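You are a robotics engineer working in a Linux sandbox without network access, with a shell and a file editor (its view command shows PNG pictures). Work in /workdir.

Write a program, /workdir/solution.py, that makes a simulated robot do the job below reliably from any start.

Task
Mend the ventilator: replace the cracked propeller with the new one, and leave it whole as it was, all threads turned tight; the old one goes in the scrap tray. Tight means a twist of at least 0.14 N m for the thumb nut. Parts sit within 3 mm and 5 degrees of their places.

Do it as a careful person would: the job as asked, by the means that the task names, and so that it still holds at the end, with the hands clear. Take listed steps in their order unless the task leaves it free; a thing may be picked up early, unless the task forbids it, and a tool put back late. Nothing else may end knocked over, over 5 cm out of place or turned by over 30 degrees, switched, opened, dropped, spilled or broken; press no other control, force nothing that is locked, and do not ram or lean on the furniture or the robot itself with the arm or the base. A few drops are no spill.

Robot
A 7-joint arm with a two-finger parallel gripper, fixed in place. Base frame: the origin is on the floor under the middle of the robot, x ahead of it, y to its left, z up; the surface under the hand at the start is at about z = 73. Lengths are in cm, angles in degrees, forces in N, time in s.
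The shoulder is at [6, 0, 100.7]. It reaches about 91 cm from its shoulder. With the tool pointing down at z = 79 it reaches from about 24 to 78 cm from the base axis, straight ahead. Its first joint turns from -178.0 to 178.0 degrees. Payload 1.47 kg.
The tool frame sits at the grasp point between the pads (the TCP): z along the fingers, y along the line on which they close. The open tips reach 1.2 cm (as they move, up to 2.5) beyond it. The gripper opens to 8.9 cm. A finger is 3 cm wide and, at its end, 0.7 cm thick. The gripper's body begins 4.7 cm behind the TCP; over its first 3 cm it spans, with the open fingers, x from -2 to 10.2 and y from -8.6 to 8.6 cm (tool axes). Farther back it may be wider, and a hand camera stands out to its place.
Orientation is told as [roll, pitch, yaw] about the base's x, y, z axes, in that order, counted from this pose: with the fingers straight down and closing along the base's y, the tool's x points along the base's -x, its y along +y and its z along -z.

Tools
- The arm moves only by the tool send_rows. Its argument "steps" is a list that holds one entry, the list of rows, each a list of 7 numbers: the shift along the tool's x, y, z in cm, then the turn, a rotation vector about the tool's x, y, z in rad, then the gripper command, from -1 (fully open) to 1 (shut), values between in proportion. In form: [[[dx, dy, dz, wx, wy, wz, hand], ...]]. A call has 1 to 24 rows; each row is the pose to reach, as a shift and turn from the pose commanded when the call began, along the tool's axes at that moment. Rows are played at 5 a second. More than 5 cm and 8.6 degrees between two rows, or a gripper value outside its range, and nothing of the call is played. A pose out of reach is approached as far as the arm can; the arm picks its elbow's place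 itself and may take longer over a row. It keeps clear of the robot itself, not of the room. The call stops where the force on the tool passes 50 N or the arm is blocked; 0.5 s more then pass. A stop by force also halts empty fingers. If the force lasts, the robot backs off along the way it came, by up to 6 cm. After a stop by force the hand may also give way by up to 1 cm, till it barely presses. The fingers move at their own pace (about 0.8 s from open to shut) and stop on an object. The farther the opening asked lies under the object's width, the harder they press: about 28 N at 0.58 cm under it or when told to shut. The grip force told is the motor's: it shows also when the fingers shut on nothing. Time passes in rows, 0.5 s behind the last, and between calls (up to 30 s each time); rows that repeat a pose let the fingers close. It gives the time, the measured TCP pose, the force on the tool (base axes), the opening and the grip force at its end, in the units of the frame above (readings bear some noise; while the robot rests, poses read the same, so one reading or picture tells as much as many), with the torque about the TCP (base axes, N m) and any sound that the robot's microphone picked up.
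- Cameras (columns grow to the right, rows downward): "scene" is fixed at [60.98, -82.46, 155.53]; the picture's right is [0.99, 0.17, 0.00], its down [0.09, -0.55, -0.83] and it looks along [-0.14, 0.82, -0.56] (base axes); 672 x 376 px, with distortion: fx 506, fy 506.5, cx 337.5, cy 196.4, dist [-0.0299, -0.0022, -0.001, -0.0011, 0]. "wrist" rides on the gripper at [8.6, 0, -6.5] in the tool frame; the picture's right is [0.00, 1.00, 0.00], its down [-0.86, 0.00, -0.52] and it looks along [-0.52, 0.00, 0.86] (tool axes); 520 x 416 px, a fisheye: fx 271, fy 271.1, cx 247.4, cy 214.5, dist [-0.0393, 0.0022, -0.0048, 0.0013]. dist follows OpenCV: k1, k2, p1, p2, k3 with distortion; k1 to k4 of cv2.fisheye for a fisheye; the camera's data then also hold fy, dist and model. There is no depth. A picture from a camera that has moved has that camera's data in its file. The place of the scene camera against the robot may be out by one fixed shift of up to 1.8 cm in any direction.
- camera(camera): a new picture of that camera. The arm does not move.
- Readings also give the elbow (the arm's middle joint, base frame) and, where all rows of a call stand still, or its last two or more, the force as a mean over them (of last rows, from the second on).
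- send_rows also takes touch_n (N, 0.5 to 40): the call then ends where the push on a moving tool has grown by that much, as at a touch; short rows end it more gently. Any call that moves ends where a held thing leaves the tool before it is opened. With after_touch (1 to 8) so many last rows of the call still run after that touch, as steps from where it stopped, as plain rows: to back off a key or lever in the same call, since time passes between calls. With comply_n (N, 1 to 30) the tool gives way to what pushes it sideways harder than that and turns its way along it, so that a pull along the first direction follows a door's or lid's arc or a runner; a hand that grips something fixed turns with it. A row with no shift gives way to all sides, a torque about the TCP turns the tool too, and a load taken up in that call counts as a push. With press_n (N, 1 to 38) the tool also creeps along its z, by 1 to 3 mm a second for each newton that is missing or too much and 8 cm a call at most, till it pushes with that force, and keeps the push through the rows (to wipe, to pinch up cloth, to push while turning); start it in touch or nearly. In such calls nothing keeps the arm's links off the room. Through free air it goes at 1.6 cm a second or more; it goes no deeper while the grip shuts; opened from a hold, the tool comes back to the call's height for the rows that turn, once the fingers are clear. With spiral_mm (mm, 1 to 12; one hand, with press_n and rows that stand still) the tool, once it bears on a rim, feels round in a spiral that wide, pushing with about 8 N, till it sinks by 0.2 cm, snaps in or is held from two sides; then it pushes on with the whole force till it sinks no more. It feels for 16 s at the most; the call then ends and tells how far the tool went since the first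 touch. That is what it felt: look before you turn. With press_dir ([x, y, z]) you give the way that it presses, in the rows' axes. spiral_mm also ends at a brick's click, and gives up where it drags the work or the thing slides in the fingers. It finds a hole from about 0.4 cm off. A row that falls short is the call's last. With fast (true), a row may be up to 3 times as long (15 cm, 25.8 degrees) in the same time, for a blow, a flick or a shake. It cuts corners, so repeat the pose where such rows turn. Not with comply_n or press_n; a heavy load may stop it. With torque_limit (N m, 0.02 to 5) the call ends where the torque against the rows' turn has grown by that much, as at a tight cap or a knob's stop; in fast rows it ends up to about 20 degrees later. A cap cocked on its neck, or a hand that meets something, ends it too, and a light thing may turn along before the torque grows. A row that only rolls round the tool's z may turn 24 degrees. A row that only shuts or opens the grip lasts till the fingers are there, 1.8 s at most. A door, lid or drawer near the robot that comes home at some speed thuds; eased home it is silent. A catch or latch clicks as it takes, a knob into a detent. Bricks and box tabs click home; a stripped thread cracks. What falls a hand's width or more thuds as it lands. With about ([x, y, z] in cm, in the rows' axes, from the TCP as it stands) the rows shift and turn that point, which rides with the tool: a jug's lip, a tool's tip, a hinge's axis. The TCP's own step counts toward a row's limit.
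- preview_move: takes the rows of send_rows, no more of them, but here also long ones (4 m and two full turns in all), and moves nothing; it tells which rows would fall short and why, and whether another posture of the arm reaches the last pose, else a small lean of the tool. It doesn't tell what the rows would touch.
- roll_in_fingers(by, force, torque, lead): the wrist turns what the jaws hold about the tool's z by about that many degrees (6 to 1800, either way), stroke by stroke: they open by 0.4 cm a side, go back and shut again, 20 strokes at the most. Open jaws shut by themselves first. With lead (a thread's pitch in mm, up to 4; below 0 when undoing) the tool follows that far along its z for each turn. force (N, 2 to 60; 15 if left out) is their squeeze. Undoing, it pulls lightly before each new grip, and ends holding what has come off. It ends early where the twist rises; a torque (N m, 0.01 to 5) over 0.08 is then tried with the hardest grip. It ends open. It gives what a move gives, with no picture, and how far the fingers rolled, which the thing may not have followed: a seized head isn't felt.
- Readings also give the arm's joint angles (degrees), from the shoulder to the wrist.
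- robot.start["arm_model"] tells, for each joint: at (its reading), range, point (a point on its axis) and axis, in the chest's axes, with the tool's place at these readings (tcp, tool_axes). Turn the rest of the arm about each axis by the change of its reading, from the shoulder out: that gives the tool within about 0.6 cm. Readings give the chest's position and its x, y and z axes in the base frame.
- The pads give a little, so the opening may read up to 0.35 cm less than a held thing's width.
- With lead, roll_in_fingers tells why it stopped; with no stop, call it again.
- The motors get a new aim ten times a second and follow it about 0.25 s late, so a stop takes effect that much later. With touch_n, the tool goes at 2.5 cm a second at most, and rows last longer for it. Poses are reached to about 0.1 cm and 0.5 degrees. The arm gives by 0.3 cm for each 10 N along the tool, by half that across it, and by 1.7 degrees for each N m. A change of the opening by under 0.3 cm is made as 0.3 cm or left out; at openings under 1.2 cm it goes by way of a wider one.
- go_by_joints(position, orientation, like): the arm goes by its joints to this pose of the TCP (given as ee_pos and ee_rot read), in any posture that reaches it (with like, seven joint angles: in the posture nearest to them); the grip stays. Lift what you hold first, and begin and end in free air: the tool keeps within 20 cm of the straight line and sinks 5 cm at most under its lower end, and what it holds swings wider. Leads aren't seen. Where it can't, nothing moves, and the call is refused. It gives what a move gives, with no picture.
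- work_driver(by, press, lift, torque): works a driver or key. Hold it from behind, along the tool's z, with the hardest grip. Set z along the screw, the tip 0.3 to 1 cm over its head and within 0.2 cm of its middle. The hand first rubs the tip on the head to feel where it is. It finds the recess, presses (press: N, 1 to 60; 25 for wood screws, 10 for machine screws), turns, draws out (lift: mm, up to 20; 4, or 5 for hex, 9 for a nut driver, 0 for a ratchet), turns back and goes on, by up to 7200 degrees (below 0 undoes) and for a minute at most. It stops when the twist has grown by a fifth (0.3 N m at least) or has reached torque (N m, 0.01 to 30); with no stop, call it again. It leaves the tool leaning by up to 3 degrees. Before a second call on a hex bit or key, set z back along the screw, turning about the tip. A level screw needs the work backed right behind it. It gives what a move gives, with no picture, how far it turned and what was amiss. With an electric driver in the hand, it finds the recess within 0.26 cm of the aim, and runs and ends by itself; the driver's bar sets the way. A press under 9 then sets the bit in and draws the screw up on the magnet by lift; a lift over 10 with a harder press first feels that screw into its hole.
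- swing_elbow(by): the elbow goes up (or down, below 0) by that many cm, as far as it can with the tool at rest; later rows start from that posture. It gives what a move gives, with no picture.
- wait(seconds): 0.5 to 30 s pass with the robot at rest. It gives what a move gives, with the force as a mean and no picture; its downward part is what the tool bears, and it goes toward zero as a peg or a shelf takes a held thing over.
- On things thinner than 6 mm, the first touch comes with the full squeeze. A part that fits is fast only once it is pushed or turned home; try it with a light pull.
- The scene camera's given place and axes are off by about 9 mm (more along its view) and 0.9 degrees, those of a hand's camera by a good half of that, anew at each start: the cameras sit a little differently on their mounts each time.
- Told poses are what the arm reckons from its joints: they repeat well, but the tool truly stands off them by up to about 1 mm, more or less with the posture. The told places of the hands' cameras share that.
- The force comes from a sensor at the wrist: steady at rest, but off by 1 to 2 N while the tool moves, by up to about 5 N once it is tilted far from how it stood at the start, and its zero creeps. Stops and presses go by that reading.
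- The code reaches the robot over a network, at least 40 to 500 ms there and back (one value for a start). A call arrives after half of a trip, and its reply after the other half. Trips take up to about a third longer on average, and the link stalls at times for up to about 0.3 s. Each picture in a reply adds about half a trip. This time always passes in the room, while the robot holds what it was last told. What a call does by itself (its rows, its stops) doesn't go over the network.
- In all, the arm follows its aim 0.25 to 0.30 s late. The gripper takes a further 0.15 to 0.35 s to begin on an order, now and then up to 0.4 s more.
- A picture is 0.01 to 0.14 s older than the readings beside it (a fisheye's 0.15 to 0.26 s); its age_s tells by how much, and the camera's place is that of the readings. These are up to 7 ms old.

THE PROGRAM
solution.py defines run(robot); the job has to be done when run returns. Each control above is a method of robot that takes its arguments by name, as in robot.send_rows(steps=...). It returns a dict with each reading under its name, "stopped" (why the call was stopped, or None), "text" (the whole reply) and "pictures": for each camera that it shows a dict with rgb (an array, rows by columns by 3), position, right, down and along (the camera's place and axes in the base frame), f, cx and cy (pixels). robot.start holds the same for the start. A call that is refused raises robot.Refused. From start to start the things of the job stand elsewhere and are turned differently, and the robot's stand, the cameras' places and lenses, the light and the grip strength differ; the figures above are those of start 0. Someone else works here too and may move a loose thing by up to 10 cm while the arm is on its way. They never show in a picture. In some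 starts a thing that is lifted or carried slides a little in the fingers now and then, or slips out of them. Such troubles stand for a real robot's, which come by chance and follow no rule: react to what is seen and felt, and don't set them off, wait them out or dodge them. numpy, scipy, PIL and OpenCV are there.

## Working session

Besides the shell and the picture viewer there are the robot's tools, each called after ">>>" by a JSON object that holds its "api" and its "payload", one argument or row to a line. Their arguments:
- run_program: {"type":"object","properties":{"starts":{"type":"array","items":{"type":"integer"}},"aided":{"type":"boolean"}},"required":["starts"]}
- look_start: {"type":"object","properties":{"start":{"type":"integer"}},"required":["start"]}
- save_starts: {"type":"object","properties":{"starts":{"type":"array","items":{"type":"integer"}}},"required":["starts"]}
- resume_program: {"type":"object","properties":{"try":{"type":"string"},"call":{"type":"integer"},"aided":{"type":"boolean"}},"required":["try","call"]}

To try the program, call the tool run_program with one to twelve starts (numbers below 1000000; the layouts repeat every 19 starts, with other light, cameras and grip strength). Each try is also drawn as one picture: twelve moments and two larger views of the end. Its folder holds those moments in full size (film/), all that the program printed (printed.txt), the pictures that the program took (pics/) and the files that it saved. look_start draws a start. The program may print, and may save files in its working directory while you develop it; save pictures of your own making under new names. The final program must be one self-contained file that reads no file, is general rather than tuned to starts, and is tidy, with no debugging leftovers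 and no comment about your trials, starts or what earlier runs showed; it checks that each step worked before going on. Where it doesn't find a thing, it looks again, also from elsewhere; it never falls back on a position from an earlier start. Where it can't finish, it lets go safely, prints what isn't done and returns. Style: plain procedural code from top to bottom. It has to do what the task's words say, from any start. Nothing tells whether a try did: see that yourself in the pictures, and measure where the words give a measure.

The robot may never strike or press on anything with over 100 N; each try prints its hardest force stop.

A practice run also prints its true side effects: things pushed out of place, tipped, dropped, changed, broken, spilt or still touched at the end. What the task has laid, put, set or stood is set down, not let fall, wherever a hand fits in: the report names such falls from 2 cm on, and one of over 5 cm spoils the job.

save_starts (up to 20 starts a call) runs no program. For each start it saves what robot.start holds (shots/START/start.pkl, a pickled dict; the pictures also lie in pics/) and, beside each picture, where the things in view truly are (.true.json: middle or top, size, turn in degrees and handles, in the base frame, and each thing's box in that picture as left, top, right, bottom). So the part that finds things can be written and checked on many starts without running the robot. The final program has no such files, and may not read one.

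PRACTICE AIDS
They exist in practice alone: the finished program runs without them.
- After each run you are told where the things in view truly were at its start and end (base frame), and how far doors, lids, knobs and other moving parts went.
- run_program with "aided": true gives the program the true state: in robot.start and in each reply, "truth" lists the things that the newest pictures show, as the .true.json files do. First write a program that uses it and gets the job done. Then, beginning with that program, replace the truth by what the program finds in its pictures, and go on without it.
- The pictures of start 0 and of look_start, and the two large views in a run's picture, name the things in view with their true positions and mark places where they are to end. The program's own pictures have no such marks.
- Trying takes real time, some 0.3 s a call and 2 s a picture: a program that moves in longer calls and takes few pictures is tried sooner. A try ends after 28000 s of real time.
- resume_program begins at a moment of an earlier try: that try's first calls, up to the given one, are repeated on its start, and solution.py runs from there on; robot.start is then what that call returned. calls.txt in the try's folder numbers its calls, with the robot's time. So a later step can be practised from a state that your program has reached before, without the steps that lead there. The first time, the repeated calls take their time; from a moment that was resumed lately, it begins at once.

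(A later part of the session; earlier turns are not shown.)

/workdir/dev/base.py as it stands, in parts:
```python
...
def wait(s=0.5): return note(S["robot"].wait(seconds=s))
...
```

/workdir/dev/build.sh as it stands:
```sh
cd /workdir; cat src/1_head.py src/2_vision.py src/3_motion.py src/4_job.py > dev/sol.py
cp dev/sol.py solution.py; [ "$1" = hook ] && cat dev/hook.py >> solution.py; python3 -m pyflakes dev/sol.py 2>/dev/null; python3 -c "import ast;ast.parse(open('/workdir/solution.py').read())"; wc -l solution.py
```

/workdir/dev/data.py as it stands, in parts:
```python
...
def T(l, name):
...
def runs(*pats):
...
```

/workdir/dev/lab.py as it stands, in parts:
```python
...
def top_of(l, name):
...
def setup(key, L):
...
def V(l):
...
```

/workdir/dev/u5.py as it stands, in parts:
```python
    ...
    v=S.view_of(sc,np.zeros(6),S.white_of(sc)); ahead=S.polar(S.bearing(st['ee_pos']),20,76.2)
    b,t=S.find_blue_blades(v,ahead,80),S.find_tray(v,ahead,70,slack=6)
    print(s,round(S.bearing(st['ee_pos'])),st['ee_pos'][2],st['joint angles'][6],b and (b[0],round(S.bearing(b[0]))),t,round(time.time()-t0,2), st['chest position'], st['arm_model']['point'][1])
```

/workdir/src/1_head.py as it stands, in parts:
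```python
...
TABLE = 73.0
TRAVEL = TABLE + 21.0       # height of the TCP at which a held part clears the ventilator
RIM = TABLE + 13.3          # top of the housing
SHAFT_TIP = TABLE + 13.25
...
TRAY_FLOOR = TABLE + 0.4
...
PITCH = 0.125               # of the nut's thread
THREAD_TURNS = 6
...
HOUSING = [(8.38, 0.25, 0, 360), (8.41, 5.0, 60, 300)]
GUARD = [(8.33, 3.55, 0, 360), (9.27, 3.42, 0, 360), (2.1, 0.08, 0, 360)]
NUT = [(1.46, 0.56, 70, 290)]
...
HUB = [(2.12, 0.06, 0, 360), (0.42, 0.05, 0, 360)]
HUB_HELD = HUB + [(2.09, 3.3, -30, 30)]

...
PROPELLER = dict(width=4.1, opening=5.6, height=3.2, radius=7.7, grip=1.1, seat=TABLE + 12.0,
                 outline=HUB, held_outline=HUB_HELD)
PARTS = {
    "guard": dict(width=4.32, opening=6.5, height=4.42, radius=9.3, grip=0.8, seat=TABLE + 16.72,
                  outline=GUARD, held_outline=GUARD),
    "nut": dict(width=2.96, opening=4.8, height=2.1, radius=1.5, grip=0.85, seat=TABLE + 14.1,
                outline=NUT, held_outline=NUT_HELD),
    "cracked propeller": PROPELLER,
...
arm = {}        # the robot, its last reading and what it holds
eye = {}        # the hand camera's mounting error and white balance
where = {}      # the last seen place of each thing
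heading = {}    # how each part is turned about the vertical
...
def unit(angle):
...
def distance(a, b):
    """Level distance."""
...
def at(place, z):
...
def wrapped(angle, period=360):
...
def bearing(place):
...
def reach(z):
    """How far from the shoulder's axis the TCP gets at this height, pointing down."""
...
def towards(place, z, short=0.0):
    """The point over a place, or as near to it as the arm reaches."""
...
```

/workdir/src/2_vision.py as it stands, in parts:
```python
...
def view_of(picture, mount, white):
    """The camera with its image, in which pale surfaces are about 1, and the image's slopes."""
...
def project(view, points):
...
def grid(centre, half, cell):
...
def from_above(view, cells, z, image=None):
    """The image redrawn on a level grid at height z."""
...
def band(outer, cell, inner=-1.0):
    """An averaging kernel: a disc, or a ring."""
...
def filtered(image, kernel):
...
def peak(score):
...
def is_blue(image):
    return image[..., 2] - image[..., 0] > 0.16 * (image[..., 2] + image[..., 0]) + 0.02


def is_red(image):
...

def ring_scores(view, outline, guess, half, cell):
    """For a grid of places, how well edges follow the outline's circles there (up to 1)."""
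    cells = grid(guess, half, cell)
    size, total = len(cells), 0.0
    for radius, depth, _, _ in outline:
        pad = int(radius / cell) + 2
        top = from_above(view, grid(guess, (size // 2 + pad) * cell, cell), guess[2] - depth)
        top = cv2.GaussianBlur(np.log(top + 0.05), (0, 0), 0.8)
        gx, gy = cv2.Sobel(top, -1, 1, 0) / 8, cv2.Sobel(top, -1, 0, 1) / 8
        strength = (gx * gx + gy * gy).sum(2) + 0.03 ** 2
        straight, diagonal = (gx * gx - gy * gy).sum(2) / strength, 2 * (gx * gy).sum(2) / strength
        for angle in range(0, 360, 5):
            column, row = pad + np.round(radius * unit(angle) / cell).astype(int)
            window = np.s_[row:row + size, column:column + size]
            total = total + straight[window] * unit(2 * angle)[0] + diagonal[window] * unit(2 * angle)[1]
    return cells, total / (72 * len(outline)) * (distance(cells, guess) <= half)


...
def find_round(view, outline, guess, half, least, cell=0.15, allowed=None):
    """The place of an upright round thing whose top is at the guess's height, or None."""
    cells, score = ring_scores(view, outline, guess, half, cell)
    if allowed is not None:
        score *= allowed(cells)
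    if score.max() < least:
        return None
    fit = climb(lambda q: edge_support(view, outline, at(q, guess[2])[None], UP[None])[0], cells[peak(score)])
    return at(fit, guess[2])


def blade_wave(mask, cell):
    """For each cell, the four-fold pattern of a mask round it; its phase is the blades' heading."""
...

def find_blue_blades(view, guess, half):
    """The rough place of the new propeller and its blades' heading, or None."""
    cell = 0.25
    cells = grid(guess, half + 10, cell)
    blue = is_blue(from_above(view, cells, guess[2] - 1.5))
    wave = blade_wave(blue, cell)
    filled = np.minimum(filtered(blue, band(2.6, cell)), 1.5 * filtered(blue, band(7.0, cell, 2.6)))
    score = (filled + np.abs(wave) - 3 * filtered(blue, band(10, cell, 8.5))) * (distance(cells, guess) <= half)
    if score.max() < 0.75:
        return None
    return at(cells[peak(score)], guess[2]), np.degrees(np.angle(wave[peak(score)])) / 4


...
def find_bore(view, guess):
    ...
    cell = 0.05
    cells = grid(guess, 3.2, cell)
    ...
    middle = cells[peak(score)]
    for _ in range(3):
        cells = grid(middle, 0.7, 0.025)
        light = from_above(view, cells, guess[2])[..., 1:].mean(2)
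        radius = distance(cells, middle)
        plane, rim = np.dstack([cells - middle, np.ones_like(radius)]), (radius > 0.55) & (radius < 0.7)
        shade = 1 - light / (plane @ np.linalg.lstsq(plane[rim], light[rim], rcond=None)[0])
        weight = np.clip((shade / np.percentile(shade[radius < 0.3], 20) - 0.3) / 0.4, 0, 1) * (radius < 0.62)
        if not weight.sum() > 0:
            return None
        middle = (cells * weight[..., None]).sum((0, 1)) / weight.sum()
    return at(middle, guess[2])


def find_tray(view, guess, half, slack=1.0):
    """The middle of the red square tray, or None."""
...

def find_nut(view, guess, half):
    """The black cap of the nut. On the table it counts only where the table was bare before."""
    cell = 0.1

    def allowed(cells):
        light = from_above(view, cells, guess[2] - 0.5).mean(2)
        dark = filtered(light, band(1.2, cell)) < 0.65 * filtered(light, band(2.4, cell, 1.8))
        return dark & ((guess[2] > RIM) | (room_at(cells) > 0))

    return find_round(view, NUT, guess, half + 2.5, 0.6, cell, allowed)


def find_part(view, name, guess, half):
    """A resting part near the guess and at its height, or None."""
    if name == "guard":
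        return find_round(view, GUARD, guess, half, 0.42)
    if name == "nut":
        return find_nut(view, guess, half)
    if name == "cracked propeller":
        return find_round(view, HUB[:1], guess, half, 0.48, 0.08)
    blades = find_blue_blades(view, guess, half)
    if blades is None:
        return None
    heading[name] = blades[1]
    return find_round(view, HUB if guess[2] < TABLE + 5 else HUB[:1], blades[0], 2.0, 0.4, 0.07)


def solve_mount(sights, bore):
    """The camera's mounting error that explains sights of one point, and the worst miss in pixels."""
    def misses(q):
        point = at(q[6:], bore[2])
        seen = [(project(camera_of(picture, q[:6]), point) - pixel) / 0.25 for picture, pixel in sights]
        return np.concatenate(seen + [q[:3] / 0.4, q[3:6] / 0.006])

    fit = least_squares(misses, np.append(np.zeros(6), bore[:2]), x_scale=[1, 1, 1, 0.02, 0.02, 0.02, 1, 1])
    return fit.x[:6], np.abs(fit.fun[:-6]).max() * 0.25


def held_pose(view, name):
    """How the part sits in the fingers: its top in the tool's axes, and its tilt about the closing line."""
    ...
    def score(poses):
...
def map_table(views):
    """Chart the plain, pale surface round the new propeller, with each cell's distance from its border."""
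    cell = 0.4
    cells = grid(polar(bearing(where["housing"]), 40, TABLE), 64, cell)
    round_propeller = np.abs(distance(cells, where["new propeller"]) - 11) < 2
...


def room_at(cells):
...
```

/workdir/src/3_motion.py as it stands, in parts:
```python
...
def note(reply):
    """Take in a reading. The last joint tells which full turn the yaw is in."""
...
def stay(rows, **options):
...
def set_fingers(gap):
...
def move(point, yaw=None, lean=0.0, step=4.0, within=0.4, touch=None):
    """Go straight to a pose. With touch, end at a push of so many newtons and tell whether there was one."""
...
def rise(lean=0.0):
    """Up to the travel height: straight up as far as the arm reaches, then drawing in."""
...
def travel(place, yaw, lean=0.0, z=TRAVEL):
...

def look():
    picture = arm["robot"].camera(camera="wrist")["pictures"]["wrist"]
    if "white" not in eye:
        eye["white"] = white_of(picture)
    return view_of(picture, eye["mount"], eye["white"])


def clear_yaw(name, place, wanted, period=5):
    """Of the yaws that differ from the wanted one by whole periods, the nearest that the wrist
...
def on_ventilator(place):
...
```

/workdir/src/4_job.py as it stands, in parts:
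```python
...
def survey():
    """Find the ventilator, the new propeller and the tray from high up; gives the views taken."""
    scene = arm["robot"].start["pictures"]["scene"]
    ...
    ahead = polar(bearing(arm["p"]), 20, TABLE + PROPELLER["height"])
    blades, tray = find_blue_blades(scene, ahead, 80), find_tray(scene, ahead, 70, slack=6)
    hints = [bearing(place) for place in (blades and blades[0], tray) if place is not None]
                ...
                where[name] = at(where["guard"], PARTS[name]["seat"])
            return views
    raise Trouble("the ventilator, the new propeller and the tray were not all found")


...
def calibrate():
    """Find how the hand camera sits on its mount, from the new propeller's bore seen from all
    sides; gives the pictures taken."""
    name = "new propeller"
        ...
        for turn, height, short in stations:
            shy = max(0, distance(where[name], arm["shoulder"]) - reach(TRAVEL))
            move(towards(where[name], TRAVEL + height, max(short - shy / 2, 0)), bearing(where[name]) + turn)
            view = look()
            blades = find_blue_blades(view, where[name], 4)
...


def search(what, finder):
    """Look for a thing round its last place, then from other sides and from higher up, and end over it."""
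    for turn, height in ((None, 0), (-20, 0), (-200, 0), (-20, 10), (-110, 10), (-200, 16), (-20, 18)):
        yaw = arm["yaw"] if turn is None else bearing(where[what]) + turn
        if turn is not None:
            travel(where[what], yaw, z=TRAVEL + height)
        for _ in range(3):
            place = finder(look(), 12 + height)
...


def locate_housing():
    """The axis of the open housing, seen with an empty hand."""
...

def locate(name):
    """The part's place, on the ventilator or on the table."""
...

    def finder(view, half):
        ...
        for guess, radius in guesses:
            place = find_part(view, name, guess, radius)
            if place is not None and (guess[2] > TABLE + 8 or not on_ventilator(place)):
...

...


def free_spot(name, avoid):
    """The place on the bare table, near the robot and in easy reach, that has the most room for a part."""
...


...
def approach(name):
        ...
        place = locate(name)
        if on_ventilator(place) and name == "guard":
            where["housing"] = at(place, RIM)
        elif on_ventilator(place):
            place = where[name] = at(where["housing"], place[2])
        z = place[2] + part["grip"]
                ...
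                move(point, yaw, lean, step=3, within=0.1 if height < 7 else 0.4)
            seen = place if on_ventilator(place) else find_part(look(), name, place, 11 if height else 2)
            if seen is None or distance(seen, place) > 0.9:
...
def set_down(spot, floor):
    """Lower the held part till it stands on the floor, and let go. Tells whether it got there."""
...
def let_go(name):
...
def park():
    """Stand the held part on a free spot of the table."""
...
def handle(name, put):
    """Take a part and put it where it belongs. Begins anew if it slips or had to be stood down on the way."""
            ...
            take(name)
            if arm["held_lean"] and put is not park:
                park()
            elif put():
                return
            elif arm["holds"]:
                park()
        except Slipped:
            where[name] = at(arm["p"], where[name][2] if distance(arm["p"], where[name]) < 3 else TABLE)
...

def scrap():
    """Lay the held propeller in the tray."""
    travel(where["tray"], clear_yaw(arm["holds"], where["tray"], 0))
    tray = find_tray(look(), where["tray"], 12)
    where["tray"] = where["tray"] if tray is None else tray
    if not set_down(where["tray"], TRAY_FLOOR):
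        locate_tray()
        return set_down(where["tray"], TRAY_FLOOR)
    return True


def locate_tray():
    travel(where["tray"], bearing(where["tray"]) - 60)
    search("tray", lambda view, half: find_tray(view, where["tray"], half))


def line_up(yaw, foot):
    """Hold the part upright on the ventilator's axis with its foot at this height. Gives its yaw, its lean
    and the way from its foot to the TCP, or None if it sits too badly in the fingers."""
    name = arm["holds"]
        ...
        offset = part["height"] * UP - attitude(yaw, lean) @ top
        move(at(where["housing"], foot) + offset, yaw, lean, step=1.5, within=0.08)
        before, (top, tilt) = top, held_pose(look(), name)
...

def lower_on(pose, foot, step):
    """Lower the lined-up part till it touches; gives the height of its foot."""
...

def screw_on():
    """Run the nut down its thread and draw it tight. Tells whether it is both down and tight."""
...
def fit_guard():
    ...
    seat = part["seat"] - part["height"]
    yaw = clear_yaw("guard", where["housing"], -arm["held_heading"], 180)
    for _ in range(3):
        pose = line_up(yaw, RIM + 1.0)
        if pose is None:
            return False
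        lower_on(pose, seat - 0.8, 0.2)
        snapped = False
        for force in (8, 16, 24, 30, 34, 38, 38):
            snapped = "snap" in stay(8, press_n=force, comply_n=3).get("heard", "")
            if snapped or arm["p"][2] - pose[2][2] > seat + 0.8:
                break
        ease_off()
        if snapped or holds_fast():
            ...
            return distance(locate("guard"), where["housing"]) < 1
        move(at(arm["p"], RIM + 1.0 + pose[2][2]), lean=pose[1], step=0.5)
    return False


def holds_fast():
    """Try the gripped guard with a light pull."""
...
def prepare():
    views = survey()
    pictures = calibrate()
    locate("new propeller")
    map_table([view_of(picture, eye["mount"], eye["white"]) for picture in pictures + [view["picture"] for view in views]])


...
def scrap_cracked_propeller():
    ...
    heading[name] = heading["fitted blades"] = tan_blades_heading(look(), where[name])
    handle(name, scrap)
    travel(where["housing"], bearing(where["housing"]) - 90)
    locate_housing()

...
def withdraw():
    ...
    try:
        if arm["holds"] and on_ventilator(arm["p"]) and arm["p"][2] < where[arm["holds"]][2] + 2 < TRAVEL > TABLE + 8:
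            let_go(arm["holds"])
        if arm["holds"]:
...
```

View /workdir/pics/a.png

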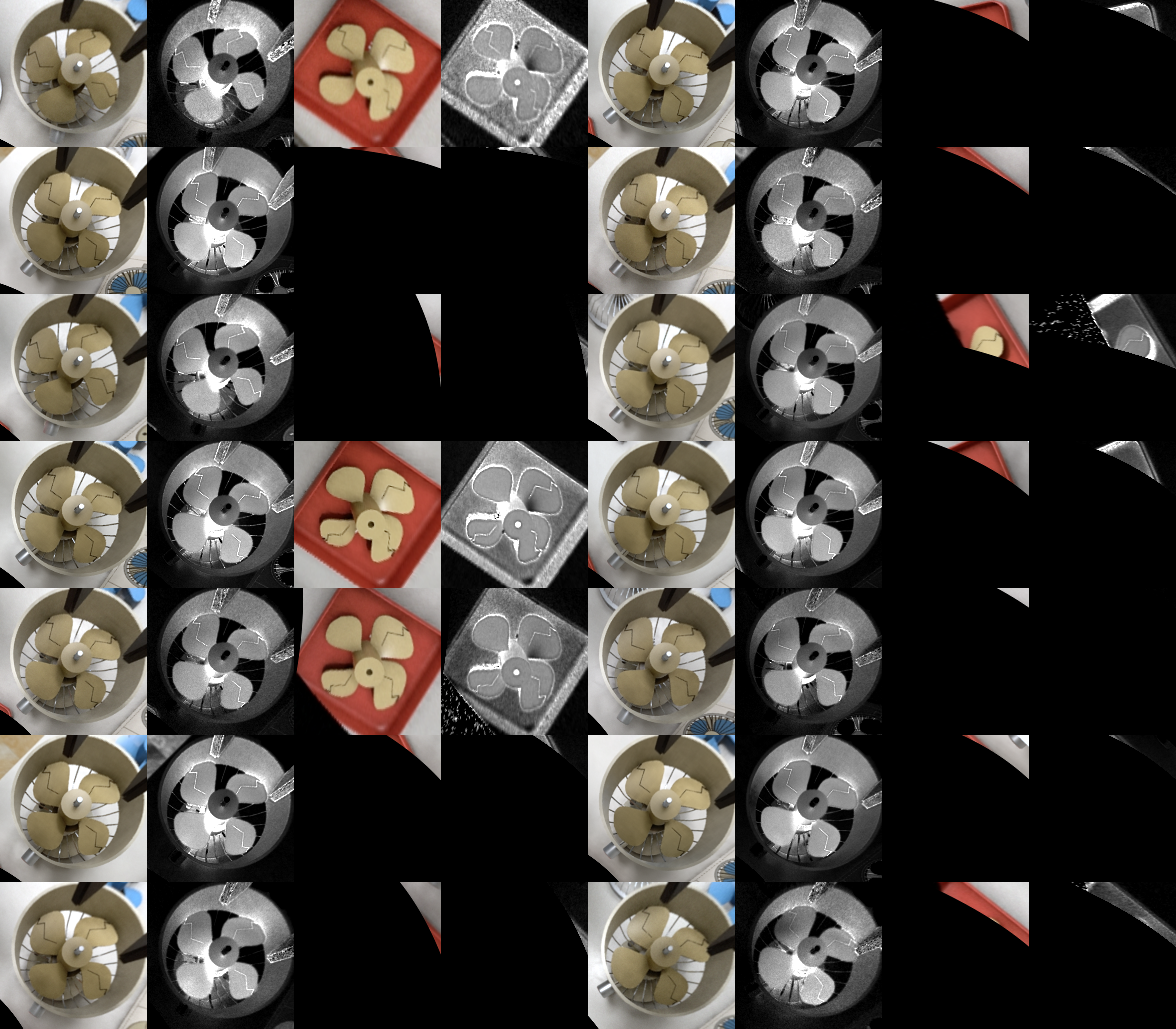

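```bash
cd /workdir/dev; cat > w5.py <<'E'
from lab import *
R = runs('015', '016')
def is_tan(im): return (im[..., 1] - im[..., 2] > 0.07 * (im[..., 1] + im[..., 2]) + 0.015) & ~is_red(im)
def is_blue2(im): return im[..., 2] - im[..., 0] > 0.12 * (im[..., 2] + im[..., 0]) + 0.02
def scores(v, colour, guess, half):
    cell = 0.25; cells = grid(guess, half + 10, cell)
    m = colour(from_above(v, cells, guess[2] - 1.5)); wave = np.abs(blade_wave(m, cell))
    c, a, o = filtered(m, band(2.6, cell)), filtered(m, band(7.0, cell, 2.6)), filtered(m, band(10, cell, 8.5))
    return cells, dict(old=np.minimum(c, 1.5 * a) + wave - 3 * o, new=np.minimum(1.5 * a, 4 * wave) + wave - 3 * o, mix=np.minimum(c + 0.5, np.minimum(1.5 * a, 4 * wave)) + wave - 3 * o, w=3 * wave + 0.5 * a - 3 * o)
out = {}
for k, L in R.items():
    setup(k, L)
    for l in L:
        if l['gap'] < 4.6: continue
        for name, colour in (('new propeller', is_blue2), ('cracked propeller', is_tan)):
            g = top_of(l, name)
            if g is None: continue
            near = distance(g, l['p']) < 14 or 'survey' in l['tag']
            if g[2] > 78 and name[0] == 'c': g = None
            elif g[2] > 78 and distance(g, l['p']) > 3: continue
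            v = V(l); z = g[2] if g is not None else 76.2
            cells, S = scores(v, colour, at(l['p'], z), 45 if 'survey' in l['tag'] and name[0] == 'n' else 24)
            for s, sc in S.items():
                sc = sc[40:-40, 40:-40]; cc = cells[40:-40, 40:-40]
                true = distance(cc, g) < 2 if g is not None else np.zeros(sc.shape, bool)
                far = distance(cc, g) > 6 if g is not None else ~true
                if near and true.any() and name[0] == 'n' or name[0] == 'c' and true.any() and np.all(np.abs(project(v, g) - [247, 190]) < 140):
                    pk = cc[peak(np.where(far, -9, sc))]
                    out.setdefault((name, s, 'true ' + ('survey' if 'survey' in l['tag'] else 'fitted' if z > 78 else 'low' if l['p'][2] < 82 else 'mid')), []).append((sc[true].max(), distance(pk, g), k, l['n']))
                out.setdefault((name, s, 'false'), []).append((sc[far].max(), 0, k, l['n']))
for key, a in sorted(out.items()):
    a.sort(reverse=key[2] == 'false'); print(key, len(a), np.round([x[0] for x in a[:5]], 2), 'med', round(float(np.median([x[0] for x in a])), 2), 'err', round(max(x[1] for x in a), 1), a[0][2:])
E
python3 w5.py
```

```text
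('cracked propeller', 'mix', 'false') 587 [0.62 0.6  0.58 0.57 0.57] med 0.23 err 0 ('016_start31', 12)
('cracked propeller', 'mix', 'true mid') 17 [0.36 0.37 0.43 0.43 0.51] med 0.54 err 1.4 ('016_start27', 164)
('cracked propeller', 'new', 'false') 587 [0.62 0.6  0.58 0.57 0.57] med 0.23 err 0 ('016_start31', 12)
('cracked propeller', 'new', 'true mid') 17 [0.36 0.37 0.43 0.43 0.51] med 0.54 err 1.4 ('016_start27', 164)
('cracked propeller', 'old', 'false') 587 [0.93 0.9  0.89 0.89 0.89] med 0.37 err 0 ('016_start25', 107)
('cracked propeller', 'old', 'true mid') 17 [0.21 0.21 0.36 0.37 0.37] med 0.86 err 6.0 ('016_start27', 165)
('cracked propeller', 'w', 'false') 587 [0.56 0.55 0.55 0.55 0.54] med 0.24 err 0 ('015_start3', 8)
('cracked propeller', 'w', 'true mid') 17 [0.36 0.36 0.5  0.5  0.5 ] med 0.56 err 1.5 ('016_start27', 164)
('new propeller', 'mix', 'false') 471 [0.78 0.77 0.77 0.77 0.77] med 0.2 err 0 ('015_start0', 83)
('new propeller', 'mix', 'true fitted') 65 [0.71 0.73 0.73 0.74 0.74] med 1.23 err 0.6 ('016_start35', 206)
('new propeller', 'mix', 'true low') 32 [0.81 0.87 0.89 0.89 0.89] med 0.96 err 1.0 ('016_start35', 108)
('new propeller', 'mix', 'true mid') 219 [1.13 1.19 1.19 1.2  1.2 ] med 1.27 err 0.8 ('016_start20', 22)
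('new propeller', 'mix', 'true survey') 17 [1.04 1.06 1.09 1.15 1.16] med 1.24 err 0.8 ('015_start0', 6)
('new propeller', 'new', 'false') 471 [0.78 0.77 0.77 0.77 0.77] med 0.2 err 0 ('015_start0', 83)
('new propeller', 'new', 'true fitted') 65 [0.71 0.73 0.73 0.74 0.74] med 1.23 err 0.6 ('016_start35', 206)
('new propeller', 'new', 'true low') 32 [0.81 0.87 0.89 0.89 0.89] med 0.96 err 1.0 ('016_start35', 108)
('new propeller', 'new', 'true mid') 219 [1.13 1.19 1.19 1.2  1.2 ] med 1.27 err 0.8 ('016_start20', 22)
('new propeller', 'new', 'true survey') 17 [1.04 1.06 1.09 1.15 1.16] med 1.24 err 0.8 ('015_start0', 6)
('new propeller', 'old', 'false') 471 [0.61 0.61 0.61 0.6  0.6 ] med 0.14 err 0 ('015_start0', 84)
('new propeller', 'old', 'true fitted') 65 [0.46 0.48 0.5  0.51 0.51] med 0.96 err 2.4 ('016_start20', 221)
('new propeller', 'old', 'true low') 32 [0.89 0.95 0.95 0.96 0.96] med 1.06 err 1.3 ('016_start35', 108)
('new propeller', 'old', 'true mid') 219 [0.84 0.85 0.86 0.86 0.86] med 1.21 err 1.0 ('016_start24', 128)
('new propeller', 'old', 'true survey') 17 [1.2  1.21 1.21 1.22 1.22] med 1.22 err 0.8 ('015_start0', 6)
('new propeller', 'w', 'false') 471 [0.69 0.69 0.69 0.69 0.68] med 0.17 err 0 ('016_start21', 34)
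('new propeller', 'w', 'true fitted') 65 [0.64 0.64 0.65 0.65 0.66] med 1.1 err 0.6 ('016_start35', 206)
('new propeller', 'w', 'true low') 32 [0.76 0.78 0.79 0.79 0.79] med 0.88 err 0.8 ('016_start35', 108)
('new propeller', 'w', 'true mid') 219 [0.98 1.03 1.04 1.06 1.07] med 1.1 err 0.8 ('016_start20', 22)
('new propeller', 'w', 'true survey') 17 [0.99 1.   1.01 1.05 1.05] med 1.09 err 0.8 ('015_start0', 6)
```

```bash
cd /workdir/dev; cat > w6.py <<'E'
from lab import *
np.set_printoptions(precision=2, suppress=True, linewidth=220)
R = runs(*sys.argv[1:])
out = {}
for k, L in R.items():
    setup(k, L)
    for l in L:
        tag = l['tag']
        name = 'guard' if 'guard' in tag else 'nut' if 'nut' in tag else 'new propeller'
        if 'line_up' in tag:
            g = top_of(l, name); v = V(l)
            if g is None: continue
            top, tilt = held_pose(v, name); true = (g - l['p']) @ l['R']
            t = T(l, {'guard': 'wire guard', 'nut': 'thumb nut'}.get(name, name))
            out.setdefault('held ' + name, []).append([*(top - true), tilt, t['tilt'] or 0, *true])
            if name == 'new propeller': print(k, l['n'], top, round(tilt, 1), 'true', true, t['tilt'])
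        if 'locate_housing' in tag:
            g = top_of(l, 'housing')
            if g is None: continue
            p = find_round(V(l), HOUSING, g, 3, 0.3); out.setdefault('rim tool', []).append(((p - g) @ l['R'])[:2]); out.setdefault('rim base', []).append((p - g)[:2])
        elif tag.endswith('approach/look') or tag.endswith('locate/search/look') and 'prepare' not in tag:
            if 'cracked' in tag: name = 'cracked propeller'
            g = top_of(l, name)
            if g is None or distance(g, l['p']) > 2: continue
            z = PARTS[name]['seat'] if g[2] > 82 else TABLE + PARTS[name]['height']
            p = find_round(V(l), PARTS[name]['outline'][:1 if z > 82 and 'prop' in name else 9], at(g, z), 2, 0.2, 0.07)
            h = l['p'][2] - z - PARTS[name]['grip']
            out.setdefault(f"{name} {'fitted' if z > 82 else 'table'} {0 if h < 1 else 3 if h < 4.5 else 7 if h < 10 else 17}", []).append(((p - g) @ l['R'])[:2] if p is not None else [9, 9])
for key, a in sorted(out.items()):
    a = np.array(a); print(key, len(a), 'mean', a.mean(0), 'sd', a.std(0), 'max', np.abs(a - a.mean(0)).max(0))
E
python3 w6.py 015 016; cd ..; grep -h "fit_propeller/lower_on\|fit_nut/lower_on\|spiral" runs/01[56]*/trace.txt | sed -e 's/.*\(fit_[a-z]*\).*-> \(\[[^]]*\]\).*j7=[-0-9.]*/\1 \2/' | cut -c1-150 | sed 's/stopped in.*//' | paste - - | cut -c1-200
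```

```text
015_start0 117 [-0.19 -0.01  1.28] 0.5 true [ 0.06 -0.04  1.13] 0
015_start0 121 [-0.11 -0.06  1.25] 0.3 true [0.06 0.02 1.13] 0
015_start3 115 [0.03 0.05 1.21] -0.0 true [0.07 0.04 1.2 ] 0
015_start3 117 [0.05 0.04 1.22] -0.1 true [ 0.05 -0.    1.21] 0
016_start20 147 [-0.1   0.07  1.08] -0.1 true [-0.02  0.01  1.18] 0
016_start20 150 [-0.05  0.05  1.09] -0.1 true [0.06 0.01 1.15] 0
016_start21 117 [-0.07  0.04  1.14] 0.1 true [ 0.04 -0.02  1.12] 0
016_start21 119 [-0.09  0.04  1.15] -0.2 true [-0.02 -0.    1.12] 0
016_start23 115 [-0.13 -0.1   1.23] -0.1 true [ 0.   -0.    1.18] 0
016_start23 119 [-0.06 -0.05  1.2 ] 0.2 true [ 0.03 -0.01  1.15] 0
016_start25 114 [-0.05 -0.02  1.17] -0.0 true [ 0.1  -0.05  1.21] 0
016_start25 117 [-0.04 -0.03  1.17] 0.1 true [0.07 0.01 1.19] 0
016_start26 114 [-0.08 -0.06  1.1 ] -0.4 true [0.04 0.   1.11] 0
016_start26 116 [-0.04 -0.05  1.06] -0.2 true [0.03 0.02 1.09] 0
016_start27 114 [-0.14 -0.04  1.17] -0.0 true [-0.01 -0.08  1.14] 0
016_start27 116 [-0.17 -0.05  1.14] -0.2 true [ 0.03 -0.06  1.1 ] 0
016_start28 117 [ 0.   -0.02  1.18] -0.1 true [ 0.04 -0.09  1.16] 0
016_start28 120 [0.05 0.01 1.18] -0.2 true [ 0.02 -0.06  1.12] 0
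016_start29 115 [-0.05  0.06  1.27] 0.1 true [0.09 0.02 1.21] 0
016_start29 118 [-0.    0.05  1.26] -0.0 true [0.06 0.01 1.17] 0
016_start31 122 [-0.13  0.01  1.09] -0.3 true [-0.07 -0.05  1.06] 0
016_start31 124 [-0.11  0.03  1.14] -0.2 true [ 0.01 -0.01  1.12] 0
016_start35 126 [-0.13 -0.03  1.24] -0.2 true [ 0.01 -0.01  1.13] 0
016_start35 128 [-0.1  -0.04  1.18] 0.2 true [ 0.03 -0.01  1.1 ] 0
016_start36 141 [-0.22  0.02  1.25] -0.6 true [-0.02  0.02  1.12] 0
016_start36 144 [-0.17  0.01  1.24] -0.1 true [0.02 0.02 1.14] 0
cracked propeller fitted 7 15 mean [-0.03  0.  ] sd [0.04 0.05] max [0.08 0.13]
guard fitted 3 27 mean [-0.06  0.  ] sd [0.06 0.05] max [0.12 0.12]
guard table 0 15 mean [-0.06 -0.01] sd [0.05 0.06] max [0.11 0.12]
guard table 17 15 mean [-0.   -0.02] sd [0.05 0.08] max [0.1  0.18]
guard table 3 15 mean [-0.04 -0.02] sd [0.05 0.06] max [0.11 0.12]
guard table 7 16 mean [-0.03 -0.01] sd [0.04 0.05] max [0.08 0.09]
held guard 26 mean [-0.07 -0.02  0.02  0.27  0.08  0.01  0.    0.88] sd [0.08 0.06 0.06 0.61 0.27 0.08 0.04 0.15] max [0.17 0.1  0.12 1.21 0.92 0.2  0.09 0.38]
held new propeller 26 mean [-0.11  0.01  0.04 -0.07  0.    0.03 -0.01  1.14] sd [0.06 0.05 0.06 0.21 0.   0.04 0.03 0.04] max [0.14 0.1  0.14 0.55 0.   0.1  0.08 0.08]
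held nut 28 mean [-0.03 -0.01  0.02  0.    0.11  0.05  0.    0.84] sd [0.07 0.05 0.08 0.   0.31 0.05 0.03 0.08] max [0.14 0.08 0.17 0.   0.89 0.11 0.07 0.21]
new propeller fitted 7 13 mean [-0.01 -0.02] sd [0.05 0.05] max [0.13 0.09]
new propeller table 0 15 mean [-0.06  0.01] sd [0.04 0.06] max [0.08 0.12]
new propeller table 17 21 mean [-0.03  0.02] sd [0.05 0.06] max [0.13 0.15]
new propeller table 3 15 mean [-0.05  0.01] sd [0.05 0.07] max [0.1  0.13]
new propeller table 7 23 mean [-0.05  0.02] sd [0.04 0.06] max [0.09 0.13]
nut fitted 7 27 mean [-0.12  0.01] sd [0.07 0.06] max [0.2  0.11]
nut table 0 13 mean [-0.25  0.01] sd [0.06 0.05] max [0.08 0.1 ]
nut table 17 13 mean [ 0.07 -0.  ] sd [0.05 0.04] max [0.11 0.09]
nut table 3 13 mean [-0.14  0.  ] sd [0.05 0.05] max [0.08 0.1 ]
nut table 7 13 mean [-0.05 -0.  ] sd [0.05 0.05] max [0.11 0.1 ]
rim base 83 mean [-0.01 -0.  ] sd [0.06 0.06] max [0.17 0.19]
rim tool 83 mean [ 0.01 -0.  ] sd [0.06 0.06] max [0.15 0.18]
fit_propeller [51.02, 29.42, 90.57] 	fit_propeller [51.21, 29.26, 86.12] the tool went since the first touch: [0.04, -0.05, -0.07]
fit_nut [51.16, 29.32, 88.53] 	fit_propeller [53.8, 32.53, 90.35] 
fit_propeller [53.69, 32.44, 86.17] the tool went since the first touch: [-0.08, -0.06, 0.01] | 	fit_nut [53.94, 32.5, 89.03] 
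fit_nut [53.85, 32.53, 88.7] the tool went since the first touch: [-0.06, 0.01, -0.35] | 	fit_propeller [50.13, 24.99, 90.33] 
fit_propeller [50.19, 24.83, 86.13] the tool went since the first touch: [0.04, -0.11, -0.05]	fit_nut [50.34, 24.87, 88.86] 
fit_propeller [43.06, 29.02, 90.43] 	fit_propeller [43.11, 28.81, 86.14] the tool went since the first touch: [-0.03, -0.13, 0.0] | 
fit_nut [43.16, 28.92, 89.12] 	fit_nut [43.19, 28.82, 88.79] the tool went since the first touch: [0.0, -0.03, -0.02] | 
fit_propeller [47.51, 36.75, 90.4] 	fit_propeller [47.61, 36.76, 86.14] the tool went since the first touch: [0.06, -0.03, -4.23] | 
fit_nut [47.62, 36.78, 89.08] 	fit_nut [47.58, 36.73, 88.8] the tool went since the first touch: [-0.05, -0.05, 0.0] | 
fit_propeller [52.8, 39.38, 90.43] 	fit_propeller [52.81, 39.26, 86.17] the tool went since the first touch: [-0.02, -0.11, -4.25] | 
fit_nut [52.9, 39.36, 88.72] 	fit_propeller [46.23, 33.2, 86.14] 
fit_propeller [46.23, 33.2, 86.14] 	fit_nut [46.27, 33.2, 88.74] 
fit_propeller [55.9, 41.49, 90.34] 	fit_propeller [55.86, 41.43, 86.16] the tool went since the first touch: [-0.03, -0.12, -4.24] | 
fit_nut [55.96, 41.41, 88.79] 	fit_propeller [46.84, 45.32, 90.34] 
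fit_propeller [46.89, 45.19, 86.15] the tool went since the first touch: [0.02, -0.1, -2.81] | 	fit_nut [46.88, 45.22, 88.7] 
fit_propeller [45.19, 29.0, 90.43] 	fit_propeller [45.23, 28.92, 86.13] the tool went since the first touch: [0.04, -0.07, -0.06]
fit_nut [45.2, 28.94, 88.81] 	fit_propeller [44.23, 35.12, 90.33] 
fit_propeller [44.17, 34.98, 86.1] the tool went since the first touch: [-0.05, -0.1, -0.06]	fit_nut [44.31, 34.93, 88.76] 
fit_propeller [38.43, 39.57, 88.62] 	fit_nut [38.54, 39.53, 88.78] 
fit_propeller [52.19, 51.48, 90.5] 	fit_propeller [52.21, 51.27, 86.14] the tool went since the first touch: [-0.05, -0.09, -0.01] | 
fit_nut [52.36, 51.35, 88.76] 	
```

```bash
cd /workdir; mkdir -p old; cp -r src old/src_015; python3 - <<'E'
import re
def sub(path, a, b):
    s = open(path).read(); assert s.count(a) == 1, (path, a, s.count(a)); open(path, 'w').write(s.replace(a, b))
H, Vn, M, J = ('src/' + f for f in ('1_head.py', '2_vision.py', '3_motion.py', '4_job.py'))
sub(H, 'HUB_HELD = HUB + [(2.09, 3.3, -30, 30)]', 'HUB_HELD = [(2.1, 0.0, 0, 360), (0.42, 0.0, 0, 360), (2.07, 3.22, -30, 30)]')
sub(Vn, "> 0.16 * (image[..., 2] + image[..., 0]) + 0.02", "> 0.12 * (image[..., 2] + image[..., 0]) + 0.02")
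sub(Vn, '''def ring_scores(''', '''def is_tan(image):
    return (image[..., 1] - image[..., 2] > 0.07 * (image[..., 1] + image[..., 2]) + 0.015) & ~is_red(image)


def mean_round(view, image, cells, z, radius):
    """For each cell, an image's mean on a level circle round it."""
    return np.mean([from_above(view, cells + radius * unit(angle), z, image) for angle in range(0, 360, 20)], 0)


def ring_scores(''')
sub(Vn, '''def find_blue_blades(view, guess, half):''', '''def find_blue_blades(view, guess, half, least=0.9):''')
sub(Vn, '''    filled = np.minimum(filtered(blue, band(2.6, cell)), 1.5 * filtered(blue, band(7.0, cell, 2.6)))
''', '''    filled = np.minimum(1.5 * filtered(blue, band(7.0, cell, 2.6)), 4 * np.abs(wave))
''')
sub(Vn, "if score.max() < 0.75:", "if score.max() < least:")
s = open(Vn).read()
a, b = s.index('def find_nut('), s.index('def solve_mount(')
s = s[:a] + '''def find_nut(view, guess, half):
    """The black cap of the nut. On the table it counts only where the table was bare before."""
    def allowed(cells):
        inside, outside = (mean_round(view, view["image"].mean(2), cells, guess[2] - 0.5, r) for r in (0.9, 2.1))
        return (inside < 0.65 * outside) & ((guess[2] > RIM) | (room_at(cells) > 0))

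    return find_round(view, NUT, guess, half + 1, 0.6, 0.1, allowed)


def find_cracked_propeller(view, guess, half):
    """A hub amid tan blades."""
    def allowed(cells):
        return mean_round(view, is_tan(view["image"]).astype(np.float32), cells, guess[2] - 1.5, 5.0) > 0.35

    return find_round(view, HUB if guess[2] < TABLE + 5 else HUB[:1], guess, half, 0.45, 0.08, allowed)


def find_new_propeller(view, guess, half):
    """A hub amid blue blades."""
    blades = find_blue_blades(view, guess, half, least=0.7)
    if blades is None:
        return None
    heading["new propeller"] = blades[1]
    return find_round(view, HUB if guess[2] < TABLE + 5 else HUB[:1], blades[0], 2.0, 0.4, 0.07)


def find_guard(view, guess, half):
    return find_round(view, GUARD, guess, half, 0.42)


FINDERS = {"guard": find_guard, "nut": find_nut, "cracked propeller": find_cracked_propeller,
           "new propeller": find_new_propeller}


''' + s[b:]
open(Vn, 'w').write(s)
sub(M, '''def look():
    picture''', '''def look():
    """A picture from the hand, once the arm has settled."""
    note(arm["robot"].wait(seconds=0.5))
    picture''')
sub(J, 'place = find_part(view, name, guess, radius)', 'place = FINDERS[name](view, guess, radius)')
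sub(J, 'find_part(look(), name, place, 11 if height else 2)', 'FINDERS[name](look(), place, 11 if height else 2)')
sub(J, '''        if on_ventilator(place) and name == "guard":
            where["housing"] = at(place, RIM)
        elif on_ventilator(place):
''', '''        if name != "guard" and on_ventilator(place):
''')
sub(J, '''            shy = max(0, distance(where[name], arm["shoulder"]) - reach(TRAVEL))
''', '''            shy = max(0, distance(where[name], arm["shoulder"]) - reach(TRAVEL))
            height = height if distance(where[name], where["housing"]) > 22 else height / 4
''')
sub(J, '''    for _ in range(3):
        move(at(spot, z - 1.2), yaw, lean, step=0.2, touch=2.5)
        if arm["p"][2] < z + 1.0:
            where[name], heading[name] = at(spot, floor + part["height"]), arm["yaw"] + arm["held_heading"]
            let_go(name)
            return True
    rise(lean)
    return False
''', '''    for _ in range(3):
        move(at(spot, z - 1.2), yaw, lean, step=0.2, touch=2.5)
        if arm["p"][2] < z + 0.5:
            break
    if arm["p"][2] > z + 1.0:
        rise(lean)
        return False
    where[name], heading[name] = at(spot, floor + part["height"]), arm["yaw"] + arm["held_heading"]
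    let_go(name)
    return True
''')
sub(J, '''            if arm["held_lean"] and put is not park:
                park()
            elif put():
                return
            elif arm["holds"]:
                park()
''', '''            if (put is park or not arm["held_lean"]) and put():
                return
            if arm["holds"]:
                park()
                locate_housing()
''')
s = open(J).read()
a, b = s.index('def scrap():'), s.index('def line_up(')
s = s[:a] + '''def scrap():
    """Lay the held propeller in the tray and see that it lies there."""
    name = arm["holds"]
    travel(where["tray"], clear_yaw(name, where["tray"], 0))
    tray = find_tray(look(), where["tray"], 12)
    return set_down(where["tray"] if tray is None else tray, TRAY_FLOOR) and distance(locate_tray(), locate(name)) < 2


''' + s[b:]
a, b = s.index('def locate(name):'), s.index('def free_spot(')
s = s[:a] + '''def locate_tray():
    return search("tray", lambda view, half: find_tray(view, where["tray"], half))


''' + s[a:]
a, b = s.index('def lower_on('), s.index('def screw_on(')
s = s[:a] + '''def foot_height(pose):
    return arm["p"][2] - pose[2][2]


def lower_on(pose, foot):
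    """Lower the lined-up part till it touches, but with its foot no lower than this."""
    yaw, lean, offset = pose
    move(at(where["housing"], foot) + offset, yaw, lean, step=0.25, touch=2.5)


def lift_off(pose):
    move(at(arm["p"], RIM + 1.0 + pose[2][2]), lean=pose[1], step=0.5)


def ease_off():
    for _ in range(3):
        if np.linalg.norm(stay(8, press_n=1, comply_n=2)["contact_force"]) < 3:
            break


def slide_on_shaft(yaw, seat):
    """Put the held part over the shaft, feeling for its hole if need be. Tells whether its foot reached the seat."""
    for _ in range(3):
        pose = line_up(yaw)
        if pose is None:
            return False
        lower_on(pose, seat - 0.6)
        for attempt in range(6):
            if foot_height(pose) < seat - 0.45:
                break
            if attempt == 1 and foot_height(pose) > SHAFT_TIP - 0.3:
                stay(5, press_n=7, spiral_mm=4)
            stay(8, press_n=5, comply_n=2)
            if abs(foot_height(pose) - seat) < 0.33:
                ease_off()
                return True
        lift_off(pose)
    return False


def fit_propeller():
    name = "new propeller"
    yaw = clear_yaw(name, where["housing"], heading["fitted blades"] - arm["held_heading"], 90)
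    if not slide_on_shaft(yaw, PROPELLER["seat"] - PROPELLER["height"]):
        return False
    where[name] = at(where["housing"], PROPELLER["seat"])
    let_go(name)
    return distance(locate_housing(), locate(name)) < 0.5


def fit_nut():
    part = PARTS["nut"]
    if not slide_on_shaft(bearing(where["housing"]) - 30, part["seat"] - part["height"] + PITCH * THREAD_TURNS):
        return False
    where["nut"] = at(where["housing"], part["seat"])
    set_fingers(4.4)
    tight = screw_on()
    let_go("nut")
    return distance(locate_housing(), locate("nut")) < 0.6 and tight


''' + s[b:]
open(J, 'w').write(s)
sub(J, '''def line_up(yaw, foot):
    """Hold the part upright on the ventilator's axis with its foot at this height. Gives its yaw, its lean
    and the way from its foot to the TCP, or None if it sits too badly in the fingers."""''', '''def line_up(yaw):
    """Hold the part upright just over the ventilator, on its axis. Gives the hand's yaw and lean and the
    way from the part's foot to the TCP, or None if the part sits too badly in the fingers."""''')
sub(J, 'move(at(where["housing"], foot) + offset, yaw, lean, step=1.5, within=0.08)', 'move(at(where["housing"], RIM + 1.0) + offset, yaw, lean, step=1.5, within=0.08)')
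sub(J, '''    yaw = clear_yaw("guard", where["housing"], -arm["held_heading"], 180)
    for _ in range(3):
        pose = line_up(yaw, RIM + 1.0)
        if pose is None:
            return False
        lower_on(pose, seat - 0.8, 0.2)
        snapped = False
        for force in (8, 16, 24, 30, 34, 38, 38):
            snapped = "snap" in stay(8, press_n=force, comply_n=3).get("heard", "")
            if snapped or arm["p"][2] - pose[2][2] > seat + 0.8:
                break
''', '''    as_before = bearing(where["housing"]) - 180 + wrapped(180 - arm["held_heading"] - bearing(where["housing"]))
    yaw = np.clip(as_before, bearing(where["housing"]) - 342, bearing(where["housing"]) - 18)
    for _ in range(3):
        pose = line_up(yaw)
        if pose is None:
            return False
        lower_on(pose, seat - 0.8)
        snapped = False
        for force in (8, 16, 24, 30, 34, 38, 38):
            if snapped or abs(foot_height(pose) - seat) > 0.7 and force > 8:
                break
            snapped = "snap" in stay(8, press_n=force, comply_n=3).get("heard", "")
''')
sub(J, '''        move(at(arm["p"], RIM + 1.0 + pose[2][2]), lean=pose[1], step=0.5)
    return False


def holds_fast''', '''        lift_off(pose)
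    return False


def holds_fast''')
sub(J, '''    map_table([view_of(picture, eye["mount"], eye["white"]) for picture in pictures + [view["picture"] for view in views]])
''', '''    map_table([view_of(picture, eye["mount"], eye["white"]) for picture in pictures])
    travel(where["guard"], bearing(where["guard"]) - 90)
    where["housing"] = at(locate("guard"), RIM)
''')
sub(J, '''    views = survey()
    pictures = calibrate()
''', '''    pictures = survey() + calibrate()
''')
sub(J, 'gives the views taken', 'gives the pictures taken')
sub(J, '            return views\n', '            return [view["picture"] for view in views]\n')
sub(J, '''    locate_tray()
    travel(where["housing"], bearing(where["housing"]) - 90)
    locate_housing()
''', '''    locate_tray()
    locate_housing()
''')
sub(J, '''    handle(name, scrap)
    travel(where["housing"], bearing(where["housing"]) - 90)
''', '''    handle(name, scrap)
''')
sub(J, '''    for turn, height in ((None, 0), (-20, 0), (-200, 0), (-20, 10), (-110, 10), (-200, 16), (-20, 18)):
        yaw = arm["yaw"] if turn is None else bearing(where[what]) + turn
        if turn is not None:
            travel(where[what], yaw, z=TRAVEL + height)
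''', '''    present = np.clip(arm["yaw"] - bearing(where[what]), -340, -20)
    for turn, height in ((present, 0), (-20, 0), (-200, 0), (-20, 10), (-110, 10), (-200, 16), (-20, 18)):
        yaw = bearing(where[what]) + turn
        if turn != present or np.linalg.norm(towards(where[what], TRAVEL) - arm["p"]) > 2:
            travel(where[what], yaw, z=TRAVEL + height)
''')
sub(J, '''        if arm["holds"] and on_ventilator(arm["p"]) and arm["p"][2] < where[arm["holds"]][2] + 2 < TRAVEL > TABLE + 8:
''', '''        if arm["holds"] and np.linalg.norm(arm["p"] - where[arm["holds"]]) < 2.5:
''')
sub(J, '''    travel(where["guard"], bearing(where["guard"]) - 90)
    where["housing"]''', '''    where["housing"]''')
E
sed -i 's/if turn != present or np.linalg.norm/if height or turn != present or np.linalg.norm/' src/4_job.py
sh dev/build.sh hook; cd dev; python3 w6.py 015 016 | grep "^held"
cat > w7.py <<'E'
from lab import *
import time
R = runs(*sys.argv[1:]); out = {}
for k, L in R.items():
    m, white, _, _ = setup(k, L)
    where['housing'] = top_of(L[0], 'housing') if top_of(L[0], 'housing') is not None else top_of(L[1], 'housing')
    where['new propeller'] = [top_of(l, 'new propeller') for l in L if 'calibrate/look' in l['tag']][-1]
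    map_table([V(l) for l in L if 'calibrate/look' in l['tag'] or 'survey' in l['tag']])
    for l in L:
        tag = l['tag']
        if l['gap'] < 4.6 or 'prepare' in tag or 'housing' in tag: continue
        name = 'guard' if 'guard' in tag else 'nut' if 'nut' in tag else 'cracked propeller' if 'cracked' in tag else 'new propeller'
        for nm in {name, 'cracked propeller'}:
            g = top_of(l, nm)
            if g is None or 'tray' in tag: continue
            if nm != name and (g[2] > 78 or np.any(np.abs(project(V(l), g) - [247, 190]) > 120)): continue
            if nm == name and distance(g, l['p']) > 12: continue
            z = PARTS[nm]['seat'] if g[2] > 82 else TABLE + PARTS[nm]['height']
            t0 = time.time(); p = FINDERS[nm](V(l), at(g, z) + [0.5, 0.3, 0], 1.5 if z > 82 and nm != 'guard' else 11)
            if p is None or distance(p, g) > 0.6: print('BAD', k, l['n'], tag, nm, p, g)
            out.setdefault((nm, z > 82), []).append(time.time() - t0)
print({k: (len(v), round(max(v), 2)) for k, v in out.items()})
E
python3 w7.py 015 016; python3 u5.py | cut -c1-150
```

```text
1036 solution.py
held guard 26 mean [-0.07 -0.02  0.02  0.27  0.08  0.01  0.    0.88] sd [0.08 0.06 0.06 0.61 0.27 0.08 0.04 0.15] max [0.17 0.1  0.12 1.21 0.92 0.2  0.09 0.38]
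held new propeller 26 mean [-0.04  0.01  0.02 -0.02  0.    0.03 -0.01  1.14] sd [0.06 0.05 0.06 0.22 0.   0.04 0.03 0.04] max [0.13 0.1  0.14 0.57 0.   0.1  0.08 0.08]
held nut 28 mean [-0.03 -0.01  0.02  0.    0.11  0.05  0.    0.84] sd [0.07 0.05 0.08 0.   0.31 0.05 0.03 0.08] max [0.14 0.08 0.17 0.   0.89 0.11 0.07 0.21]
BAD 015_start0 133 put_nut_on/handle/take/approach/locate/search/look cracked propeller None [27.9 53.3 76.6]
BAD 015_start3 167 put_nut_on/handle/fit_nut/locate/search/look cracked propeller [32.20625 49.8225  76.2    ] [32.7 49.4 76.6]
BAD 016_start26 163 put_nut_on/handle/fit_nut/locate/search/look cracked propeller [24.74578735 48.0262915  76.2       ] [25.5 47.8 76.6]
BAD 016_start31 175 put_nut_on/handle/fit_nut/locate/search/look cracked propeller None [25.6 52.2 76.6]
{('guard', True): (27, 0.08), ('nut', True): (27, 0.06), ('cracked propeller', True): (29, 0.03), ('new propeller', False): (78, 0.06), ('new propeller', True): (13, 0.03), ('nut', False): (52, 0.16), ('cracked propeller', False): (4, 0.12), ('guard', False): (64, 0.08)}
0 20 111.7 -140.3 (array([68.77,  1.91, 76.2 ]), 2) [27.51 47.47 73.4 ] 0.22 [-0.0, -0.0, 100.7] [6.0, 0.0, 0.0]
1 42 113.71 -137.9 (array([74.87, 12.63, 76.2 ]), 10) [25.39 41.42 73.4 ] 0.17 [-0.0, 0.01, 100.7] [6.0, 0.0, 0.0]
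2 20 106.45 -138.2 None [21.33 39.47 73.4 ] 0.17 [-0.0, 0.0, 100.7] [6.0, 0.0, 0.0]
3 17 103.45 -134.2 (array([67.66,  7.75, 76.2 ]), 7) [32.73 44.41 73.4 ] 0.16 [-0.01, 0.0, 100.71] [6.0, 0.0, 0.0]
4 17 112.81 -134.7 (array([67.87, 16.11, 76.2 ]), 15) [24.52 48.13 73.4 ] 0.16 [0.01, 0.0, 100.69] [6.0, 0.0, 0.0]
5 75 108.74 -104.7 (array([67.8,  9.6, 76.2]), 9) [29.91 47.76 73.4 ] 0.17 [0.01, 0.0, 100.69] [6.0, 0.0, 0.0]
6 61 108.02 -119.2 (array([67.75, 17.97, 76.2 ]), 16) [33.17 55.17 73.4 ] 0.16 [-0.0, -0.01, 100.7] [6.0, 0.0, 0.0]
7 20 112.7 -140.7 (array([56.28,  5.63, 76.2 ]), 6) [28.15 43.67 73.4 ] 0.17 [0.01, -0.01, 100.7] [6.0, 0.0, 0.0]
8 31 105.93 -144.5 (array([68.37, 16.08, 76.2 ]), 14) [32.54 49.63 73.4 ] 0.17 [-0.0, -0.01, 100.69] [6.0, 0.0, 0.0]
9 65 104.92 -115.1 (array([65.18, 19.39, 76.2 ]), 18) [17.42 53.08 73.4 ] 0.18 [-0.01, 0.0, 100.7] [6.0, 0.0, 0.0]
10 62 113.49 -118.1 (array([64.17, 10.39, 76.2 ]), 10) [24.98 40.36 73.4 ] 0.17 [-0.01, 0.02, 100.7] [6.0, 0.0, 0.0]
11 90 113.73 -90.1 (array([67.28, 27.75, 76.2 ]), 24) [22.67 66.   73.4 ] 0.2 [-0.0, -0.0, 100.71] [6.0, 0.0, 0.0]
12 8 103.48 -146.2 (array([60.81, 11.02, 76.2 ]), 11) [27.68 49.62 73.4 ] 0.19 [-0.01, -0.0, 100.7] [6.0, 0.0, 0.0]
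13 36 113.96 -138.3 (array([60.6 , 27.87, 76.2 ]), 27) [25.92 65.43 73.4 ] 0.17 [-0.0, 0.02, 100.69] [6.0, 0.0, 0.0]
14 25 113.91 -141.7 (array([69.67,  4.37, 76.2 ]), 4) [32.01 49.75 73.4 ] 0.17 [-0.0, 0.01, 100.69] [6.0, 0.0, 0.0]
15 7 110.8 -140.4 (array([56.86,  8.88, 76.2 ]), 10) [24.6  42.63 73.4 ] 0.17 [-0.02, -0.01, 100.7] [6.0, 0.0, 0.0]
16 99 113.48 -81.4 (array([52.77, 19.53, 76.2 ]), 23) [23.17 60.53 73.4 ] 0.16 [0.01, 0.01, 100.7] [6.0, 0.0, 0.0]
17 84 110.72 -96.0 (array([75.53, 33.15, 76.2 ]), 25) [26.23 55.05 73.4 ] 0.16 [0.02, -0.0, 100.71] [6.0, 0.0, 0.0]
18 5 113.51 -148.0 (array([66.91, 25.12, 76.2 ]), 22) [24.42 59.73 73.4 ] 0.17 [-0.01, -0.0, 100.71] [6.0, 0.0, 0.0]
```

```bash
cd /workdir; sed -i 's/find_blue_blades(scene, ahead, 80), find_tray/find_blue_blades(scene, ahead, 80, least=0.6), find_tray/' src/4_job.py; sh dev/build.sh hook; sed -i 's/ahead,80)/ahead,80,0.6)/' dev/u5.py; python3 dev/u5.py | grep -c None
```

```text
1036 solution.py
0
```

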